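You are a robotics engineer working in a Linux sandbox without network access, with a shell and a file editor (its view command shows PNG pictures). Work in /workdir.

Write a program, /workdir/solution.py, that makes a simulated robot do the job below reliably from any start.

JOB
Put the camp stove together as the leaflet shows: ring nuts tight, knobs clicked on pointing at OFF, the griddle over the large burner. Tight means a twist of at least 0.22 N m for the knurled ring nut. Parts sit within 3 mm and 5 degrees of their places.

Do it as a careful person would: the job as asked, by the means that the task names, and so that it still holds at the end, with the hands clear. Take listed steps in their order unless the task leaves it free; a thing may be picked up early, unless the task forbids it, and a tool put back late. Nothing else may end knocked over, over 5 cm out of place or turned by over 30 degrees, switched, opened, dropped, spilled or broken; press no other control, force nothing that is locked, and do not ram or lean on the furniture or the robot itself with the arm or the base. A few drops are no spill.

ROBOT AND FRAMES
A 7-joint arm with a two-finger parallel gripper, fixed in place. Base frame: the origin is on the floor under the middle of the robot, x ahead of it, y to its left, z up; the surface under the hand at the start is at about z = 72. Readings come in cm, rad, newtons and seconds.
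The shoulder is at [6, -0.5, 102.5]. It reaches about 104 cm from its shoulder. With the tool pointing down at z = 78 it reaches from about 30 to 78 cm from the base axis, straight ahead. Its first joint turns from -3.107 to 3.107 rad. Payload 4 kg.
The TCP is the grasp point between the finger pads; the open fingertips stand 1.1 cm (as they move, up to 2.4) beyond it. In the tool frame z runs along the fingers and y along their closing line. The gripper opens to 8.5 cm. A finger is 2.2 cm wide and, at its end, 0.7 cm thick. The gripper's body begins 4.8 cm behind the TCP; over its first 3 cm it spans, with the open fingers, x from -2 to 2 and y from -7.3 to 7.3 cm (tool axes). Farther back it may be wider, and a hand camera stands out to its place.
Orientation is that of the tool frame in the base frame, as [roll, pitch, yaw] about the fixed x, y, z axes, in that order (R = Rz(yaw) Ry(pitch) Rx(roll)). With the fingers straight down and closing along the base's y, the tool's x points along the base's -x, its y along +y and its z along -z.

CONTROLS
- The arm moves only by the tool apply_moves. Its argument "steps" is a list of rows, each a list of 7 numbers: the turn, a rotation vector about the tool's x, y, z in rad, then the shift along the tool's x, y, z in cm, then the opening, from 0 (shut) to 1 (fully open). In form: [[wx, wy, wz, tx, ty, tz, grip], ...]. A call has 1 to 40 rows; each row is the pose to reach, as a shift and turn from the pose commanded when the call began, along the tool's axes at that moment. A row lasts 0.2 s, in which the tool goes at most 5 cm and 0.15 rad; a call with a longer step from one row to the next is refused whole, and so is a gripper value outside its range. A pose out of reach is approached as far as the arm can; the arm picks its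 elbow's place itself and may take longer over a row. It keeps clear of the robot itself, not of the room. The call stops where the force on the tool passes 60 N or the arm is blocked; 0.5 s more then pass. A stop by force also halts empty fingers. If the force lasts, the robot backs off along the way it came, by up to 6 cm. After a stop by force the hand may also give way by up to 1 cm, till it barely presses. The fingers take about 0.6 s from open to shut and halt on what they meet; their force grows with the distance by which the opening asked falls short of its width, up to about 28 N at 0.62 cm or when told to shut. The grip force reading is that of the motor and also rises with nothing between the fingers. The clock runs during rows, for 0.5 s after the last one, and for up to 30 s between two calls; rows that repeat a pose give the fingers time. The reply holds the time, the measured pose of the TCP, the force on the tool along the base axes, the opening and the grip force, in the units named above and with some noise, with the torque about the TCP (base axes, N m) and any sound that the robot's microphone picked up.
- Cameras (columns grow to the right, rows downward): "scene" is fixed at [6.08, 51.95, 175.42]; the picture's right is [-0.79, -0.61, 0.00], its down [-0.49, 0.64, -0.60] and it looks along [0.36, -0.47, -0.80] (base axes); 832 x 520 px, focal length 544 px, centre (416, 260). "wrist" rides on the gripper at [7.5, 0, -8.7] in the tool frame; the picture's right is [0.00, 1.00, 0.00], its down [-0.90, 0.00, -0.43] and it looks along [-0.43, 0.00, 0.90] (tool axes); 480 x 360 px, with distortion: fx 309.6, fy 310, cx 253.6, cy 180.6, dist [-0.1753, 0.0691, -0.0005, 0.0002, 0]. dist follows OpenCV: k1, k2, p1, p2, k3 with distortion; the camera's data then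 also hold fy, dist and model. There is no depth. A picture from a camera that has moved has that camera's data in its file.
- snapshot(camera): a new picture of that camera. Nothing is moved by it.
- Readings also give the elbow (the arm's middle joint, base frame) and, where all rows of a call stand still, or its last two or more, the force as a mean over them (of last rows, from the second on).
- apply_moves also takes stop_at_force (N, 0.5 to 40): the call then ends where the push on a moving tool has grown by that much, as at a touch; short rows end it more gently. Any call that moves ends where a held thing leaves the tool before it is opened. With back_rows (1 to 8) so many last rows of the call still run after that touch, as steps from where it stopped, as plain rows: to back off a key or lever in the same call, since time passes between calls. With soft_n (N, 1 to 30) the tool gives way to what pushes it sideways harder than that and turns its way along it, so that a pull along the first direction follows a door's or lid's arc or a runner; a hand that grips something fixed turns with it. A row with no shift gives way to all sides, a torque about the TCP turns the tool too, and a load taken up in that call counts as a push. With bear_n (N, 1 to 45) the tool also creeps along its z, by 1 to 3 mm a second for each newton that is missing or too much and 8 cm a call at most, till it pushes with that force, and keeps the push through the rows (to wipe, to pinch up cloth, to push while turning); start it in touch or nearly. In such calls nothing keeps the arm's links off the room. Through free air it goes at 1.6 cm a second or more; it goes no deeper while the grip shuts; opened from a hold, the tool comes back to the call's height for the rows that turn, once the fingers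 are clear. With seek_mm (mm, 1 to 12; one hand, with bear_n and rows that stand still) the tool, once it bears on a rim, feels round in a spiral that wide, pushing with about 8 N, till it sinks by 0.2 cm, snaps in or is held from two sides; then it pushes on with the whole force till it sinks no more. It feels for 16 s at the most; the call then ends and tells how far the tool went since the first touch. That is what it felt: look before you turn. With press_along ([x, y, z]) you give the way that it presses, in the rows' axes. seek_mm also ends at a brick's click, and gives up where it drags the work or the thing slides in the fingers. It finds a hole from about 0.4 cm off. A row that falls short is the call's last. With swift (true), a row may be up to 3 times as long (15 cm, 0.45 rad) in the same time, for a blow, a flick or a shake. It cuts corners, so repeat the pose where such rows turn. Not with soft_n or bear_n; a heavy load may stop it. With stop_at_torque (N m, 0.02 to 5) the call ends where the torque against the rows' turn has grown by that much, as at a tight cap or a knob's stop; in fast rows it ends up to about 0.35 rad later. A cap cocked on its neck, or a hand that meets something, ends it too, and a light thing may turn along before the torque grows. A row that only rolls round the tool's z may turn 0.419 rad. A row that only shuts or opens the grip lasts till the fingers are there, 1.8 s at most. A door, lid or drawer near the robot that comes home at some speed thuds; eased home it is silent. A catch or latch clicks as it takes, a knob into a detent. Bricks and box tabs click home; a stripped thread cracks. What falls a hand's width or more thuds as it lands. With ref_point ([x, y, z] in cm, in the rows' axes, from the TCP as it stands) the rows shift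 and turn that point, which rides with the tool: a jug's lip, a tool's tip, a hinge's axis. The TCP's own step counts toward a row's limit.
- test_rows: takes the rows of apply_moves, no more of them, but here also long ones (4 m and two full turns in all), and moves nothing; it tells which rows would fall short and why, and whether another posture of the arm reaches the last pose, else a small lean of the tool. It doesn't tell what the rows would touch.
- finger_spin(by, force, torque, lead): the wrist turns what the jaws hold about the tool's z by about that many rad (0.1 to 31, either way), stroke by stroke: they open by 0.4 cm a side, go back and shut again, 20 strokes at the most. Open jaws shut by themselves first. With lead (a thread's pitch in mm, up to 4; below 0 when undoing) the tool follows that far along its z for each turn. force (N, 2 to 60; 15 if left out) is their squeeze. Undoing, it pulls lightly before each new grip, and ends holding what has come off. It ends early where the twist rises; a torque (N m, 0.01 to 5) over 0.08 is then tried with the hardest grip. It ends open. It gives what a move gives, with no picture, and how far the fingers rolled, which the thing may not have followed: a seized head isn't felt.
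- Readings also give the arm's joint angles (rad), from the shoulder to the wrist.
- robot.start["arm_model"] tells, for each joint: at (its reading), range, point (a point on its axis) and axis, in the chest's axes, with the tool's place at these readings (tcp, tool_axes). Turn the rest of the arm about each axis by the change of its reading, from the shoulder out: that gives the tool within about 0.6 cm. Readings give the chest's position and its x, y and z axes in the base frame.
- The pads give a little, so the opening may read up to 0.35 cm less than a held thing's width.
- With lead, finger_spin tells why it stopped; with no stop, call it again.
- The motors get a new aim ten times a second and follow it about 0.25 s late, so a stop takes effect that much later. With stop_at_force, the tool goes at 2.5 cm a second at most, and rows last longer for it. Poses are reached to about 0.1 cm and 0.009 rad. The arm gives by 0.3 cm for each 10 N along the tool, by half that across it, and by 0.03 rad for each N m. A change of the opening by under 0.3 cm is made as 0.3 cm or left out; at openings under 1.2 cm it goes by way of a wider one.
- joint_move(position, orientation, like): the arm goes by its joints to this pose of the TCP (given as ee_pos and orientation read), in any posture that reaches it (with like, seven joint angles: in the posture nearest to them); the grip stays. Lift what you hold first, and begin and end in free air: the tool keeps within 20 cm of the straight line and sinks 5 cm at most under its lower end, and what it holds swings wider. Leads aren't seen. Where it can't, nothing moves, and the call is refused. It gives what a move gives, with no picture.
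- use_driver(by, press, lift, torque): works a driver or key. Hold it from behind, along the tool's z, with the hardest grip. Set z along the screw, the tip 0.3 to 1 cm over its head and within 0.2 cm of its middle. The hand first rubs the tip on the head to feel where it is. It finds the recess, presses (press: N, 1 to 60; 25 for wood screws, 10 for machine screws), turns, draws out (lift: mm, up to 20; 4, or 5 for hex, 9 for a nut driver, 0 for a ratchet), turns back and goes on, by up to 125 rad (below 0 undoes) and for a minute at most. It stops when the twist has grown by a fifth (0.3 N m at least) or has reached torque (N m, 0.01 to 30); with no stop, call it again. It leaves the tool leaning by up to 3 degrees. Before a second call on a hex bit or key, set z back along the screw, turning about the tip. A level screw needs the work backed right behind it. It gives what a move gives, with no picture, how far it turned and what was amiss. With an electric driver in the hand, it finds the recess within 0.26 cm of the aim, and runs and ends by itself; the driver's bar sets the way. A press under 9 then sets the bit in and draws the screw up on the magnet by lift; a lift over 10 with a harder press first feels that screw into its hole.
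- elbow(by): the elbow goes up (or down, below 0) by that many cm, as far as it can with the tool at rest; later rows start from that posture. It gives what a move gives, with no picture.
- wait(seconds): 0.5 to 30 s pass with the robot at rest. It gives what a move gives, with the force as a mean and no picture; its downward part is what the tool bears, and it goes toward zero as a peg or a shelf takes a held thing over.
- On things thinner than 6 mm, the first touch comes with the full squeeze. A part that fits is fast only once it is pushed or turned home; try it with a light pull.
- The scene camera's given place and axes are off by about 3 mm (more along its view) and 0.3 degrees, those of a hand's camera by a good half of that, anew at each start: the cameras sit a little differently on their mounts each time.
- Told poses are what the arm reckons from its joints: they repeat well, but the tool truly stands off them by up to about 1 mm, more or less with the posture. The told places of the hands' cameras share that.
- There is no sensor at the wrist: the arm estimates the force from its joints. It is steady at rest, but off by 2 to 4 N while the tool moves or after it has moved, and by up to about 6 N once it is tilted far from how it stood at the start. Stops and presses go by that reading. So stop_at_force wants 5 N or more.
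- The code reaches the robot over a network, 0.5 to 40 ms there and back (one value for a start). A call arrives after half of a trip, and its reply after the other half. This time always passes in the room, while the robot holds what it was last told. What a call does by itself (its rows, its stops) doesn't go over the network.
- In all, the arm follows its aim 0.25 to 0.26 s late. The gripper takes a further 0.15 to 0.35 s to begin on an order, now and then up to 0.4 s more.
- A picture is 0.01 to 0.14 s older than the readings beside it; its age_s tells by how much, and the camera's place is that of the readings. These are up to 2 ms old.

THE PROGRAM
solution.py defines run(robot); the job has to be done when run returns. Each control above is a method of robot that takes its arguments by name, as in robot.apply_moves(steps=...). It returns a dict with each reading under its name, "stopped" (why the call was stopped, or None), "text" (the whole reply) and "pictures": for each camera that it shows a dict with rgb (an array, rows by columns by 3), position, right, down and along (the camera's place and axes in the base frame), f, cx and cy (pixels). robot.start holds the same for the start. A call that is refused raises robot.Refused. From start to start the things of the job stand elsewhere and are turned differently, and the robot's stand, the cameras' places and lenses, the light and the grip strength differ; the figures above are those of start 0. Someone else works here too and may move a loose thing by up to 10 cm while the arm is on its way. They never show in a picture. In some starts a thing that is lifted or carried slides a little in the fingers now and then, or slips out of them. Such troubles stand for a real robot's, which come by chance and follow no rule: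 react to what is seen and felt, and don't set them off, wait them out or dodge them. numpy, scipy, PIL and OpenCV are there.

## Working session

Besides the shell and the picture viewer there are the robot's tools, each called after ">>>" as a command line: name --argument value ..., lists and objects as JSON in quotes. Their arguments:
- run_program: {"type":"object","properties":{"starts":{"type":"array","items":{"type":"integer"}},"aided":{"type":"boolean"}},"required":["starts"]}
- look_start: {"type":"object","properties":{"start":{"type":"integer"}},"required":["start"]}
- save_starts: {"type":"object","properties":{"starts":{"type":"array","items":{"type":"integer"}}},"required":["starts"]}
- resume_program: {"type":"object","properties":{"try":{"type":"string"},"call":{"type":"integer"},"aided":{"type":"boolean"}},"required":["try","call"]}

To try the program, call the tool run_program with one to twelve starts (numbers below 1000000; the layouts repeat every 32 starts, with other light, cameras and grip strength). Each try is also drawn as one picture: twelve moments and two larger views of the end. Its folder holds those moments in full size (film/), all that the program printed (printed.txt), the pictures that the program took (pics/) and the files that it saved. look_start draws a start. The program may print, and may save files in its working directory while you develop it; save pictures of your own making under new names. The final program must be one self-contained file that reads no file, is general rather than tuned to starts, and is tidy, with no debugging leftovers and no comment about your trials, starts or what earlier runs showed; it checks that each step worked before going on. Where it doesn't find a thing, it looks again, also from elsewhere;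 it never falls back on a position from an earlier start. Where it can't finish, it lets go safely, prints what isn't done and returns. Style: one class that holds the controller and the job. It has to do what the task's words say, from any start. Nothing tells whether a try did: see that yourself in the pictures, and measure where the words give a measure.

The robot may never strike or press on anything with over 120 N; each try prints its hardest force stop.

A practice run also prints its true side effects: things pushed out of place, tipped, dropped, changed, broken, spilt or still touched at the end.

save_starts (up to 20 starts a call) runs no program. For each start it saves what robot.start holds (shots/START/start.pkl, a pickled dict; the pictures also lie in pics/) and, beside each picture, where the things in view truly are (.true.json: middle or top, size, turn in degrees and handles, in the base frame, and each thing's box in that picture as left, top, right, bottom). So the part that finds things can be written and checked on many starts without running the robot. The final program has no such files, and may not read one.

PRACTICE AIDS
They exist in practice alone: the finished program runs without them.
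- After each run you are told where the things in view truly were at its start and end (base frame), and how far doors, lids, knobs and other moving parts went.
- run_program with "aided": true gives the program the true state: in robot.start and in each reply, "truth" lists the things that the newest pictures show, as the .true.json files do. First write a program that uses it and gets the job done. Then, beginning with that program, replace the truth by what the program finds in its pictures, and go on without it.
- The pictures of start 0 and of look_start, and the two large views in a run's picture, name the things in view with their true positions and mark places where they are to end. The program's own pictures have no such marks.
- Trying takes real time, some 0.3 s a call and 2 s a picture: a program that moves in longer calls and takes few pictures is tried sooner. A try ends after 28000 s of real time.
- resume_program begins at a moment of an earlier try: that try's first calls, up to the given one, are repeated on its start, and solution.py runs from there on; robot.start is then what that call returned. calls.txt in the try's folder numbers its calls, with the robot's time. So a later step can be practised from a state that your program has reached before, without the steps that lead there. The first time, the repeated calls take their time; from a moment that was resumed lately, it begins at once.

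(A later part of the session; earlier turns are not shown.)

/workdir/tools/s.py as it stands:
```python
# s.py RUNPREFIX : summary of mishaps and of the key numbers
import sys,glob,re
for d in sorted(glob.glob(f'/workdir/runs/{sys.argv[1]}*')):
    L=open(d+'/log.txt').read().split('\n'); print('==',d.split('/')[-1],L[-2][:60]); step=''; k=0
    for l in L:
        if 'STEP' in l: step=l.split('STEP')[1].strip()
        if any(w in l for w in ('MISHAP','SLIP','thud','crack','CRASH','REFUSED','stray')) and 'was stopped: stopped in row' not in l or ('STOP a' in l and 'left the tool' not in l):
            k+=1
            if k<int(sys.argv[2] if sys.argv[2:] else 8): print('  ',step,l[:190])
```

>>> run_program --starts '[132,136,129,130,131,133,134,135]'

```text
start 132: the program ran to its end; ended at 1023 s after 415 calls; force stops 0; side effects: none; picture: runs/022_start132/film.png
truly, at the start (base frame, cm): camp stove body middle [42.1, 42.1, 75.9], turned -45.0 degrees; drip bowl middle [75.9, 1.3, 72.7], turned 97.0 degrees; large burner cup middle [36.3, 27.4, 73.2], turned 140.0 degrees; large flame ring middle [55.6, 9.7, 72.7], turned -115.0 degrees; large burner top middle [12.2, 71.9, 72.6], turned 90.0 degrees; pan support middle [56.9, 67.3, 75.3], turned -128.0 degrees; drip bowl middle [81.8, 20.8, 72.7], turned 5.0 degrees; small burner cup middle [67.7, 43.0, 73.2], turned -79.0 degrees; small flame ring middle [57.6, 20.7, 72.7], turned -70.0 degrees; small burner top middle [66.7, 34.6, 72.6], turned 146.0 degrees; pan support middle [48.3, 81.1, 75.3], turned 85.0 degrees; short wind shield middle [46.1, 59.1, 78.0], turned -45.0 degrees; short wind shield middle [56.6, 48.7, 78.0], turned -45.0 degrees; long wind shield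 middle [54.3, 56.9, 78.0], turned -45.0 degrees; pitta griddle middle [26.7, 65.9, 73.8], turned 62.0 degrees; knurled ring nut middle [49.5, 19.6, 72.5], turned 78.0 degrees
truly, at the end (base frame, cm): camp stove body middle [42.2, 42.1, 75.9], turned -45.0 degrees; drip bowl middle [37.7, 48.0, 77.7], turned 143.0 degrees; pan support middle [37.8, 48.0, 80.3], turned -135.0 degrees; drip bowl middle [47.9, 37.8, 77.7], turned 35.0 degrees; small burner cup middle [48.0, 37.8, 79.8], turned -90.0 degrees; small flame ring middle [48.0, 37.9, 81.2], turned -56.0 degrees; small burner top middle [48.0, 38.0, 82.0], turned 161.0 degrees; pan support middle [47.9, 37.8, 80.3], turned 135.0 degrees; short wind shield middle [45.8, 59.3, 78.9], turned -45.0 degrees; short wind shield middle [56.7, 48.7, 78.0], turned -45.0 degrees; long wind shield middle [54.3, 56.8, 78.0], turned -45.0 degrees; pitta griddle middle [37.7, 48.0, 84.7], turned 135.0 degrees; control knob middle [33.5, 39.2, 78.4], turned -45.0 degrees; knurled ring nut middle [48.0, 37.8, 77.8], turned 63.0 degrees; control knob middle [39.2, 33.5, 78.4], turned -45.0 degrees; slotted shield stand middle [52.8, 55.3, 73.4], turned -45.0 degrees
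Stopped, because no short wind shield was found. Not fitted: short wind shield, short wind shield, long wind shield
45 s0 MISHAP in pick/confirm : the drip bowl is not where it was
388 s15 MISHAP in put_on/lower : the short wind shield does not go home
fitted 15, 2 notes

start 136: the program ran to its end; ended at 1033 s after 400 calls; force stops 0; side effects: none; picture: runs/022_start136/film.png
truly, at the start (base frame, cm): camp stove body middle [35.1, 42.1, 75.9], turned -45.0 degrees; drip bowl middle [60.0, 58.7, 72.7], turned 4.0 degrees; large burner cup middle [62.0, 11.0, 73.2], turned -180.0 degrees; large flame ring middle [45.3, 13.1, 72.7], turned -167.0 degrees; large burner top middle [7.5, 69.4, 72.6], turned 128.0 degrees; pan support middle [49.3, 72.7, 75.3], turned 47.0 degrees; drip bowl middle [67.6, 24.1, 72.7], turned -146.0 degrees; small burner cup middle [31.6, 23.1, 73.2], turned -95.0 degrees; small flame ring middle [55.3, 16.7, 72.7], turned -14.0 degrees; small burner top middle [61.5, 40.0, 72.6], turned 95.0 degrees; pan support middle [31.0, 74.7, 75.3], turned 106.0 degrees; short wind shield middle [41.7, 57.0, 78.0], turned -46.0 degrees; short wind shield middle [51.9, 46.3, 78.0], turned -46.0 degrees; long wind shield middle [49.8, 54.5, 78.0], turned -46.0 degrees; pitta griddle middle [15.3, 57.5, 73.8], turned 110.0 degrees; knurled ring nut middle [49.6, 23.3, 72.5], turned -31.0 degrees
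truly, at the end (base frame, cm): camp stove body middle [35.1, 42.2, 75.9], turned -45.0 degrees; drip bowl middle [40.8, 37.8, 77.7], turned -5.0 degrees; pan support middle [40.7, 37.7, 80.3], turned -45.0 degrees; drip bowl middle [30.6, 47.9, 77.7], turned -117.0 degrees; small burner cup middle [40.8, 37.8, 79.8], turned -82.0 degrees; small flame ring middle [40.8, 37.7, 81.2], turned 16.0 degrees; small burner top middle [40.7, 37.7, 82.0], turned 156.0 degrees; pan support middle [30.6, 48.0, 80.3], turned 135.0 degrees; short wind shield middle [26.1, 53.0, 82.0], turned 45.0 degrees; short wind shield middle [46.0, 33.1, 82.0], turned 45.0 degrees; long wind shield middle [41.0, 48.1, 82.0], turned -45.0 degrees; pitta griddle middle [30.6, 47.9, 84.7], turned 132.0 degrees; knurled ring nut middle [30.7, 48.0, 77.8], turned -12.0 degrees; control knob middle [26.4, 39.2, 78.4], turned -45.0 degrees; knurled ring nut middle [40.9, 37.8, 77.8], turned -162.0 degrees; control knob middle [32.1, 33.5, 78.4], turned -45.0 degrees
fitted 18, 0 notes

start 129: the program ran to its end; ended at 1060 s after 423 calls; force stops 0; side effects: none; picture: runs/022_start129/film.png
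truly, at the start (base frame, cm): camp stove body middle [36.8, 31.3, 75.9], turned -44.0 degrees; drip bowl middle [53.6, 57.2, 72.7], turned -67.0 degrees; large burner cup middle [49.1, 1.5, 73.2], turned 30.0 degrees; large flame ring middle [59.0, -4.1, 72.7], turned -106.0 degrees; large burner top middle [1.2, 67.2, 72.6], turned 31.0 degrees; pan support middle [35.1, 60.5, 75.3], turned -122.0 degrees; drip bowl middle [71.8, 19.4, 72.7], turned 123.0 degrees; small burner cup middle [68.3, 30.1, 73.2], turned 168.0 degrees; small flame ring middle [67.5, 9.0, 72.7], turned -30.0 degrees; small burner top middle [61.4, 23.6, 72.6], turned -107.0 degrees; pan support middle [24.1, 73.5, 75.3], turned 8.0 degrees; short wind shield middle [44.2, 45.0, 78.0], turned -46.0 degrees; short wind shield middle [54.4, 34.2, 78.0], turned -46.0 degrees; long wind shield middle [52.4, 42.5, 78.0], turned -46.0 degrees; pitta griddle middle [15.0, 42.7, 73.8], turned -42.0 degrees; knurled ring nut middle [53.8, 7.9, 72.5], turned -129.0 degrees
truly, at the end (base frame, cm): camp stove body middle [36.8, 31.3, 75.9], turned -44.0 degrees; drip bowl middle [42.6, 27.1, 77.7], turned -98.0 degrees; large burner cup middle [32.3, 37.0, 79.8], turned 107.0 degrees; pan support middle [42.6, 27.1, 80.3], turned -134.0 degrees; drip bowl middle [32.3, 36.9, 77.7], turned 155.0 degrees; small burner cup middle [42.7, 27.1, 79.8], turned -176.0 degrees; small flame ring middle [42.6, 27.1, 81.2], turned 1.0 degrees; small burner top middle [42.6, 27.1, 82.0], turned -77.0 degrees; pan support middle [32.3, 37.0, 80.3], turned -43.0 degrees; short wind shield middle [27.6, 42.0, 82.0], turned 46.0 degrees; short wind shield middle [47.9, 22.6, 82.0], turned 46.0 degrees; long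 wind shield middle [42.5, 37.3, 82.0], turned -44.0 degrees; pitta griddle middle [32.2, 37.0, 84.7], turned -43.0 degrees; knurled ring nut middle [42.7, 27.1, 77.8], turned -115.0 degrees; control knob middle [28.3, 28.1, 78.4], turned -43.0 degrees; knurled ring nut middle [32.3, 37.0, 77.8], turned 159.0 degrees
85 s2 MISHAP in pick/confirm : the ring nut is not where it was
228 s9 MISHAP in pick : a move was stopped: stopped in row 5: the held thing left the tool; the commanded pose is now
fitted 18, 2 notes

start 130: the program ran to its end; ended at 1067 s after 419 calls; force stops 0; side effects: none; picture: runs/022_start130/film.png
truly, at the start (base frame, cm): camp stove body middle [34.4, 36.0, 75.9], turned -44.0 degrees; drip bowl middle [65.5, 28.8, 72.7], turned -35.0 degrees; large burner cup middle [40.2, 8.4, 73.2], turned -83.0 degrees; large flame ring middle [53.1, 0.0, 72.7], turned -100.0 degrees; large burner top middle [-0.8, 63.4, 72.6], turned 141.0 degrees; pan support middle [27.4, 65.5, 75.3], turned -51.0 degrees; drip bowl middle [72.7, 12.8, 72.7], turned 126.0 degrees; small burner cup middle [59.5, 21.5, 73.2], turned 132.0 degrees; small flame ring middle [57.3, 9.0, 72.7], turned -17.0 degrees; small burner top middle [46.2, 19.1, 72.6], turned -70.0 degrees; pan support middle [10.7, 76.4, 75.3], turned -118.0 degrees; short wind shield middle [43.6, 49.3, 78.0], turned -46.0 degrees; short wind shield middle [53.9, 38.7, 78.0], turned -46.0 degrees; long wind shield middle [51.7, 47.0, 78.0], turned -46.0 degrees; pitta griddle middle [12.7, 53.3, 73.8], turned -33.0 degrees; knurled ring nut middle [49.3, 13.5, 72.5], turned 46.0 degrees
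truly, at the end (base frame, cm): camp stove body middle [34.4, 36.0, 75.9], turned -44.0 degrees; drip bowl middle [40.2, 31.7, 77.7], turned 25.0 degrees; pan support middle [29.9, 41.8, 80.3], turned -45.0 degrees; drip bowl middle [30.0, 41.8, 77.7], turned 173.0 degrees; small burner cup middle [40.2, 31.7, 79.8], turned 162.0 degrees; small flame ring middle [40.2, 31.6, 81.2], turned 14.0 degrees; small burner top middle [40.2, 31.5, 82.0], turned -20.0 degrees; pan support middle [40.2, 31.8, 80.3], turned -135.0 degrees; short wind shield middle [25.4, 46.9, 82.0], turned 46.0 degrees; short wind shield middle [45.4, 27.3, 82.0], turned 46.0 degrees; long wind shield middle [39.9, 41.8, 82.0], turned -44.0 degrees; pitta griddle middle [29.9, 41.9, 84.7], turned -44.0 degrees; control knob middle [25.8, 33.0, 78.4], turned -45.0 degrees; knurled ring nut middle [40.2, 31.7, 77.8], turned -42.0 degrees; control knob middle [31.5, 27.4, 78.4], turned -44.0 degrees; slotted shield stand middle [50.9, 46.2, 73.4], turned -46.0 degrees
314 s14 MISHAP in put_on : a move was stopped: stopped in row 12: the held thing left the tool; the commanded pose is 
fitted 18, 1 notes

start 131: the program ran to its end; ended at 1241 s after 511 calls; force stops 0; side effects: none; picture: runs/022_start131/film.png
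truly, at the start (base frame, cm): camp stove body middle [44.6, 5.0, 75.9], turned -90.0 degrees; drip bowl middle [60.0, -18.3, 72.7], turned -74.0 degrees; large burner cup middle [33.8, -38.1, 73.2], turned 125.0 degrees; large flame ring middle [41.4, -26.4, 72.7], turned -92.0 degrees; large burner top middle [32.8, 30.7, 72.6], turned 122.0 degrees; pan support middle [65.7, 27.1, 75.3], turned 131.0 degrees; drip bowl middle [60.6, -33.9, 72.7], turned 9.0 degrees; small burner cup middle [51.1, -38.0, 73.2], turned 167.0 degrees; small flame ring middle [50.6, -30.7, 72.7], turned 149.0 degrees; small burner top middle [31.1, -25.7, 72.6], turned -10.0 degrees; pan support middle [48.8, 50.4, 75.3], turned 7.0 degrees; short wind shield middle [63.1, 10.4, 78.0], turned -91.0 degrees; short wind shield middle [62.9, -4.4, 78.0], turned -91.0 degrees; long wind shield middle [67.2, 2.9, 78.0], turned -91.0 degrees; pitta griddle middle [44.6, 28.4, 73.8], turned -88.0 degrees; knurled ring nut middle [41.4, -15.3, 72.5], turned 28.0 degrees
truly, at the end (base frame, cm): camp stove body middle [44.6, 5.1, 75.9], turned -90.0 degrees; drip bowl middle [45.6, -2.2, 77.7], turned -136.0 degrees; pan support middle [45.7, -2.1, 80.3], turned 90.0 degrees; drip bowl middle [45.6, 12.2, 77.7], turned 68.0 degrees; small burner cup middle [45.6, -2.1, 79.8], turned -143.0 degrees; small flame ring middle [45.5, -2.1, 81.2], turned -180.0 degrees; small burner top middle [45.5, -2.1, 82.0], turned 35.0 degrees; pan support middle [45.6, 12.3, 80.3], turned 0.0 degrees; short wind shield middle [46.0, 19.0, 82.0], turned 0.0 degrees; short wind shield middle [46.0, -9.0, 82.0], turned 0.0 degrees; long wind shield middle [53.0, 5.1, 82.0], turned -90.0 degrees; pitta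 griddle middle [45.6, 12.3, 84.7], turned -91.0 degrees; knurled ring nut middle [45.6, -2.1, 77.8], turned 56.0 degrees; control knob middle [36.4, 1.0, 78.4], turned -90.0 degrees; control knob middle [36.4, 9.0, 78.4], turned -90.0 degrees; slotted shield stand middle [65.4, 2.9, 73.4], turned -91.0 degrees
53 s0 MISHAP in put_on : a move was stopped: stopped in row 8: the held thing left the tool; the commanded pose is n
72 s0 MISHAP in put_on : a move was stopped: stopped in row 12: the held thing left the tool; the commanded pose is 
108 s1 MISHAP in pick : the fingers did not close on the drip bowl
291 s10 MISHAP in pick : a move was stopped: stopped in row 4: the held thing left the tool; the commanded pose is now
386 s14 MISHAP in put_on : a move was stopped: stopped in row 9: the held thing left the tool; the commanded pose is n
fitted 18, 6 notes

start 133: the program ran to its end; ended at 1089 s after 400 calls; force stops 0; side effects: none; picture: runs/022_start133/film.png
truly, at the start (base frame, cm): camp stove body middle [31.5, 45.7, 75.9], turned -45.0 degrees; drip bowl middle [68.6, 12.0, 72.7], turned -18.0 degrees; large burner cup middle [44.5, 17.5, 73.2], turned -36.0 degrees; large flame ring middle [51.2, 22.5, 72.7], turned 145.0 degrees; large burner top middle [7.6, 50.5, 72.6], turned 140.0 degrees; pan support middle [35.4, 75.7, 75.3], turned -72.0 degrees; drip bowl middle [66.5, 35.3, 72.7], turned -66.0 degrees; small burner cup middle [31.3, 24.8, 73.2], turned 27.0 degrees; small flame ring middle [45.0, 29.5, 72.7], turned 165.0 degrees; small burner top middle [52.1, 12.7, 72.6], turned 13.0 degrees; pan support middle [20.0, 85.0, 75.3], turned 26.0 degrees; short wind shield middle [42.5, 55.2, 78.0], turned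 -40.0 degrees; short wind shield middle [53.9, 45.7, 78.0], turned -40.0 degrees; long wind shield middle [50.9, 53.7, 78.0], turned -40.0 degrees; pitta griddle middle [11.9, 62.5, 73.8], turned -46.0 degrees; knurled ring nut middle [38.7, 21.6, 72.5], turned 86.0 degrees
truly, at the end (base frame, cm): camp stove body middle [31.6, 45.7, 75.9], turned -45.0 degrees; drip bowl middle [27.1, 51.4, 77.7], turned -18.0 degrees; pan support middle [27.1, 51.3, 80.3], turned -45.0 degrees; drip bowl middle [37.3, 41.3, 77.7], turned -97.0 degrees; small burner cup middle [37.3, 41.3, 79.8], turned 36.0 degrees; small flame ring middle [37.3, 41.3, 81.2], turned -161.0 degrees; small burner top middle [37.2, 41.3, 82.0], turned 58.0 degrees; pan support middle [37.4, 41.3, 80.3], turned 45.0 degrees; short wind shield middle [22.6, 56.7, 82.0], turned 45.0 degrees; short wind shield middle [42.5, 36.8, 82.0], turned 45.0 degrees; long wind shield middle [37.3, 51.5, 82.0], turned -45.0 degrees; pitta griddle middle [27.2, 51.4, 84.7], turned -44.0 degrees; knurled ring nut middle [37.4, 41.3, 77.8], turned 132.0 degrees; control knob middle [22.9, 42.7, 78.4], turned -45.0 degrees; control knob middle [28.6, 37.0, 78.4], turned -45.0 degrees; slotted shield stand middle [49.8, 52.3, 73.4], turned -39.0 degrees
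fitted 18, 0 notes

start 134: the program ran to its end; ended at 1030 s after 405 calls; force stops 0; side effects: none; picture: runs/022_start134/film.png
truly, at the start (base frame, cm): camp stove body middle [48.2, 1.8, 75.9], turned -91.0 degrees; drip bowl middle [65.5, -24.4, 72.7], turned -115.0 degrees; large burner cup middle [53.1, -27.4, 73.2], turned -173.0 degrees; large flame ring middle [41.0, -32.6, 72.7], turned 118.0 degrees; large burner top middle [37.9, 40.5, 72.6], turned -137.0 degrees; pan support middle [71.3, 22.9, 75.3], turned -141.0 degrees; drip bowl middle [63.1, -45.0, 72.7], turned 9.0 degrees; small burner cup middle [36.3, -18.7, 73.2], turned -29.0 degrees; small flame ring middle [53.1, -37.5, 72.7], turned -110.0 degrees; small burner top middle [45.9, -20.7, 72.6], turned 118.0 degrees; pan support middle [60.7, 45.4, 75.3], turned 22.0 degrees; short wind shield middle [66.7, 5.2, 78.0], turned -98.0 degrees; short wind shield middle [64.7, -9.4, 78.0], turned -98.0 degrees; long wind shield middle [69.9, -2.7, 78.0], turned -98.0 degrees; pitta griddle middle [51.7, 27.9, 73.8], turned -95.0 degrees; knurled ring nut middle [38.4, -25.0, 72.5], turned 161.0 degrees
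truly, at the end (base frame, cm): camp stove body middle [48.2, 1.8, 75.9], turned -91.0 degrees; drip bowl middle [49.1, -5.4, 77.7], turned 169.0 degrees; pan support middle [49.3, 8.9, 80.3], turned -91.0 degrees; drip bowl middle [49.3, 9.0, 77.7], turned 70.0 degrees; small burner cup middle [49.1, -5.4, 79.8], turned 0.0 degrees; small flame ring middle [49.2, -5.4, 81.2], turned -70.0 degrees; small burner top middle [49.3, -5.4, 82.0], turned 137.0 degrees; pan support middle [49.0, -5.4, 80.3], turned -1.0 degrees; short wind shield middle [49.9, 15.8, 82.0], turned -1.0 degrees; short wind shield middle [49.4, -12.2, 82.0], turned -1.0 degrees; long wind shield middle [56.4, 1.6, 82.0], turned -91.0 degrees; pitta griddle middle [49.3, 9.0, 84.7], turned -96.0 degrees; knurled ring nut middle [49.1, -5.4, 77.8], turned 178.0 degrees; control knob middle [40.1, 5.9, 78.4], turned -91.0 degrees; control knob middle [39.9, -2.0, 78.4], turned -91.0 degrees; slotted shield stand middle [68.1, -2.4, 73.4], turned -97.0 degrees
fitted 18, 0 notes

start 135: the program ran to its end; ended at 649 s after 169 calls; force stops 0; side effects: none; picture: runs/022_start135/film.png
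truly, at the start (base frame, cm): camp stove body middle [24.9, 44.5, 75.9], turned -47.0 degrees; drip bowl middle [57.8, 40.9, 72.7], turned -140.0 degrees; large burner cup middle [11.7, 33.0, 73.2], turned -160.0 degrees; large flame ring middle [43.2, 14.1, 72.7], turned 157.0 degrees; large burner top middle [26.8, 82.0, 72.6], turned -110.0 degrees; pan support middle [14.5, 71.1, 75.3], turned -52.0 degrees; drip bowl middle [67.3, 18.7, 72.7], turned 78.0 degrees; small burner cup middle [46.7, 43.4, 73.2], turned 51.0 degrees; small flame ring middle [52.4, 17.3, 72.7], turned -97.0 degrees; small burner top middle [29.3, 18.6, 72.6], turned -38.0 degrees; pan support middle [-3.7, 79.9, 75.3], turned -111.0 degrees; short wind shield middle [29.6, 62.7, 78.0], turned -30.0 degrees; short wind shield middle [42.4, 55.3, 78.0], turned -30.0 degrees; long wind shield middle [38.1, 62.6, 78.0], turned -30.0 degrees; pitta griddle middle [4.4, 57.5, 73.8], turned -32.0 degrees; knurled ring nut middle [33.6, 23.9, 72.5], turned -80.0 degrees
truly, at the end (base frame, cm): camp stove body middle [24.9, 44.5, 75.9], turned -47.0 degrees; drip bowl middle [20.8, 50.3, 77.7], turned -128.0 degrees; large burner cup middle [11.7, 33.0, 73.2], turned -160.0 degrees; large flame ring middle [43.2, 14.1, 72.7], turned 157.0 degrees; large burner top middle [26.8, 82.0, 72.6], turned -110.0 degrees; pan support middle [14.5, 71.1, 75.3], turned -52.0 degrees; drip bowl middle [30.5, 40.0, 77.7], turned 118.0 degrees; small burner cup middle [46.7, 43.4, 73.2], turned 51.0 degrees; small flame ring middle [52.4, 17.3, 72.7], turned -97.0 degrees; small burner top middle [29.3, 18.6, 72.6], turned -38.0 degrees; pan support middle [-3.7, 79.9, 75.3], turned -111.0 degrees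; short wind shield middle [29.6, 62.7, 78.0], turned -30.0 degrees; short wind shield middle [42.4, 55.3, 78.0], turned -30.0 degrees; long wind shield middle [38.1, 62.6, 78.0], turned -30.0 degrees; pitta griddle middle [4.4, 57.5, 73.8], turned -32.0 degrees; knurled ring nut middle [30.6, 39.9, 77.9], turned -29.0 degrees
Stopped, because no ring nut was found. Not fitted: ring nut, large burner cup, small burner cup, large flame ring, small flame ring, large burner top, small burner top, pan support, pan support, knob, knob, griddle, short wind shield, short wind shield, long wind shield
1 s0 REFUSED joint_move it found no way there; nothing moved
121 s3 MISHAP in put_on/tighten : the ring nut does not come tight
fitted 3, 2 notes
```

```bash
cd /workdir; ls; wc -l src/*; python3 tools/s.py 022 | tail -80
```

```text
pics
runs
shots
solution.py
src
start0
tmp
tools
   80 src/10_geometry.py
  128 src/20_outlines.py
   24 src/25_hand.py
  235 src/30_vision.py
   81 src/35_fixtures.py
  214 src/40_space.py
  121 src/45_steps.py
  672 src/50_job.py
 1555 total
== 022_start129 [ 423 1060.2] END fitted 18 cpu 85
   2 ring nut [  85  167.4] MISHAP in pick/confirm : the ring nut is not where it was | ['m0.11 s1.00 [ 0.09 -0.02  0.  ] [0. 0. 0.]', 'm0.10 s1.00 [-0.06  0.05  0.  ] [0. 0. 0.]']
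   9 small burner top [ 228  730.3] SLIP small burner top tool [61.54, 23.63, 76.89] since grip 1.6 moved [0.01 0.01 2.06]
== 022_start130 [ 419 1067.4] END fitted 18 cpu 83
   14 griddle [ 314  867.9] SLIP griddle tool [17.73, 45.02, 87.43] since grip 4.5 moved [ 7.84 -4.01 11.81]
== 022_start131 [ 511 1240.5] END fitted 18 cpu 126
   0 drip bowl [  53  117.5] SLIP drip bowl tool [58.85, -38.27, 86.77] since grip 4.1 moved [-0.02 -0.02 11.98]
   0 drip bowl [  72  161.9] SLIP drip bowl tool [56.09, -17.31, 87.38] since grip 4.7 moved [-0.6   4.36 12.62]
   0 drip bowl [  72  161.9] HEARD thud put_on
   1 drip bowl [ 108  236.2] MISHAP in pick : the fingers did not close on the drip bowl | ['m0.45 s0.85 [ 0.05 -0.07  0.  ] [0. 0. 0.]', 'm0.46 s0.85 [ 0.04 -0.    0.  ] [0. 0. 0.]']
   10 pan support [ 291  862.1] SLIP pan support tool [52.07, 47.81, 81.88] since grip 1.2 moved [ 0.05 -0.09  1.09]
   14 griddle [ 386 1019.3] SLIP griddle tool [39.8, 26.18, 86.29] since grip 4.1 moved [ 0.44 -1.99 10.7 ]
   14 griddle [ 405 1050.0] SLIP griddle tool [33.86, 28.04, 82.04] since grip 3.3 moved [-0.03  0.03  6.34]
== 022_start132 [ 415 1022.6] END fitted 15 cpu 86
   0 drip bowl [  45   97.5] MISHAP in pick/confirm : the drip bowl is not where it was | ['m0.09 s0.78 [ 0.02 -0.03  0.  ] [0. 0. 0.]', 'm0.06 s0.86 [ 0.09 -0.08  0.  ] [0. 0. 0.]']
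   15 short wind shield [ 388  953.9] MISHAP in put_on/lower : the short wind shield does not go home | []
== 022_start133 [ 400 1088.8] END fitted 18 cpu 76
== 022_start134 [ 405 1029.7] END fitted 18 cpu 78
== 022_start135 [ 168  649.4] END fitted 3 cpu 74
    [   1    1.6] REFUSED joint_move it found no way there; nothing moved
   3 ring nut [ 121  557.4] MISHAP in put_on/tighten : the ring nut does not come tight | []
== 022_start136 [ 400 1032.7] END fitted 18 cpu 77
```

```bash
cd /workdir; cat src/45_steps.py
```

```text
# ------------------------------------------------------------------ grasps and steps

ALL_YAWS = np.arange(24) * PI / 12
LOWEST_TIP = 0.17
BOWL_SLOPE = math.radians(21.5)
PITCHES = np.radians((0, -16, -8, 8, 15, 21, 26, 31, 36, 42))
# For the parts that are held across: the height to which the pads reach down, and the middle of the wall.
WALLS = {'nut': (0.33, 0.55), 'cup': (1.4, 1.9), 'ring': (0.65, 1.05), 'top': (0.55, 0.85), 'knob': (0.7, 1.1)}


def grasp_of(pinch, depth, width, opening, yaw, pitch=0.0, lean=0.0, slide=0.0):
    """A grasp whose pads meet at a point of the part, their tips reaching by depth beyond it."""
    pose = shift(*pinch) @ tool_pose(yaw, pitch, lean) @ shift(slide, 0.0, depth - fingertip(width))
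    return SimpleNamespace(pose=pose, held=inverse(pose), width=width, opening=opening, cost=2.5 * abs(pitch))


def tip_grasp(pinch, spare, width, opening, yaw, pitch):
    """A grasp whose fingertips end at a point of the part, their lower corners at most spare below it."""
    slide = max(1.1 - spare / (abs(math.sin(pitch)) + 1e-6), 0.0)
    return grasp_of(pinch, 0.0, width, opening, yaw, pitch, slide=math.copysign(slide, pitch))


def rim_grasps():
    """Pinches of a drip bowl's sloping wall; pads that lean otherwise than the wall tip the bowl into line."""
    grasps = []
    for yaw, side, pitch, excess in itertools.product(
            np.arange(48) * PI / 24, (-1, 1), np.radians((0, -6, 6, 12, 18, 24, 30)), (0.0, 0.11, -0.11, -0.2)):
        pinch = carry(turn(z=yaw), np.array([1.1 * math.sin(pitch), side * 4.04, 1.02 + abs(math.sin(pitch))]))
        grasp = grasp_of(pinch, 0.5, 0.35, 1.3, yaw, pitch, -side * (BOWL_SLOPE + excess))
        grasp.held = grasp_of(pinch, 0.5, 0.35, 1.3, yaw, pitch, -side * BOWL_SLOPE).held
        grasp.cost += 4 * abs(pitch) + 15 * abs(excess)
        grasps.append(grasp)
    return grasps


def shield_grasps(kind):
    """Pinches of a shield's top edge; pads that lean tip the shield about its foot, into line."""
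    opening, most = (3.0, 4) if kind is SHORT_SHIELD else (4.4, 8)
    grasps = []
    for yaw, lean in itertools.product((0, PI), np.radians(np.arange(-most, most + 1))):
        grasp = grasp_of((0.0, 0.0, 9.1), 0.9, 0.22, opening, yaw)
        grasp.pose = shift(z=1.0) @ turn(x=lean) @ shift(z=-1.0) @ grasp.pose
        grasp.cost = 30 * abs(lean)
        grasps.append(grasp)
    return grasps


def prong_grasps():
    """Pinches of a pan support's prong: across its head, or by its flat sides, between which it sags."""
    grasps = []
    for yaw, pitch in itertools.product(ALL_YAWS[::6], np.radians(np.arange(-8, 57, 4))):
        pinch = carry(turn(z=yaw), np.array([-4.13, 0.0, 5.9]))
        grasps += [tip_grasp(pinch, 0.1, 2.05, 3.4, yaw + side, pitch) for side in (-PI / 2, PI / 2)]
        for skew in np.radians((0, -10, 10, -20, 20)):
            grasp = grasp_of(pinch - 0.4 * UP, 0.0, 0.45, 3.4, yaw + skew, pitch)
            grasp.held = grasp_of(pinch - 0.4 * UP, 0.0, 0.45, 3.4, yaw, pitch).held
            grasp.cost += 2.0 + 5 * abs(skew)
            grasps.append(grasp)
    return grasps


def ear_grasps():
    """Pinches of the griddle's ears."""
    return [grasp_of((x, 0.0, 1.25 + 1.1 * abs(math.sin(pitch))), 0.0, 0.4, 2.0, yaw, pitch)
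            for x in (-5.18, 5.18) for yaw in (-PI / 2, PI / 2) for pitch in PITCHES]


def wall_grasps(kind, tilt):
    """Grasps across the round wall of a small part that stands, lies on its side or is upside down."""
    low, middle = WALLS[kind.family]
    width, opening = 2.92 if kind is KNOB else 2 * kind.radius, 2 * kind.radius + 1.4
    if 0.7 < tilt < PI - 0.7:
        return [grasp_of((0.0, 0.0, middle), 0.7, width, opening, yaw, pitch)
                for yaw in ALL_YAWS for pitch in np.radians(np.arange(-120, 121, 8))]
    frame, pitches = np.eye(4), PITCHES
    if tilt > PI / 2:
        frame, pitches, low = shift(z=kind.height) @ turn(x=PI), np.radians(np.arange(-48, 81, 4)), 0.33
    grasps = []
    for yaw, pitch in itertools.product(ALL_YAWS, pitches):
        grasp = tip_grasp((0.0, 0.0, low), low - LOWEST_TIP, width, opening, yaw, pitch)
        grasp.pose = frame @ grasp.pose
        grasp.held, grasp.cost = inverse(grasp.pose), 2.5 * (PI - tilt_of(grasp.pose))
        grasps.append(grasp)
    return grasps


def grasps_for(part):
    """All the ways to hold a part, as tool poses in its frame."""
    if part.kind.family in WALLS:
        return wall_grasps(part.kind, tilt_of(part.pose))
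    if part.kind.family == 'shield':
        return shield_grasps(part.kind)
    return {'bowl': rim_grasps, 'support': prong_grasps, 'griddle': ear_grasps}[part.kind.family]()


def step_of(kind, at, height, hover, guide=None, yaws=ALL_YAWS, force=6.0):
    """One part's place on the stove.

    It is lowered from hover cm above that place till it presses with the force; guide is the
    outline, about the deck under it, of what it goes onto.
    """
    return SimpleNamespace(kind=kind, seat=shift(*at, height), hover=hover, yaws=yaws, force=force,
                           guide=None if guide is None else placed(shift(z=-height), guide))


def leaflet_steps():
    post, washer = circle(0.6, 2.9), circle(0.7, 0.3)
    burners = list(zip(POSTS, CUPS, RINGS, TOPS))
    return [
        *(step_of(BOWL, at, 0.0, 3.6, post) for at in POSTS),
        *(step_of(NUT, at, 0.3, 3.3, post) for at in POSTS),
        *(step_of(cup, at, 1.55, 2.2, post) for at, cup, _, _ in burners),
        *(step_of(ring, at, 3.45, 1.6, placed(shift(z=1.55), cup.rounds)) for at, cup, ring, _ in burners),
        *(step_of(top, at, 4.38, 1.6, placed(shift(z=3.45), ring.rounds)) for at, _, ring, top in burners),
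        *(step_of(SUPPORT, at, 0.0, 3.0, BOWL.rounds, ALL_YAWS[3::6]) for at in POSTS),
        *(step_of(KNOB, at, 0.3, 2.0, washer, [PI / 2]) for at in SPINDLES),
        step_of(GRIDDLE, POSTS[0], 5.9, 1.8, None, [-PI / 2, PI / 2]),
        *(step_of(SHORT_SHIELD, (x, 1.9), 0.0, 2.7, None, [-PI / 2, PI / 2], 12.0) for x in (-14.0, 14.0)),
        step_of(LONG_SHIELD, (0.0, 8.7), 0.0, 2.7, None, [0.0, PI], 12.0)]
```

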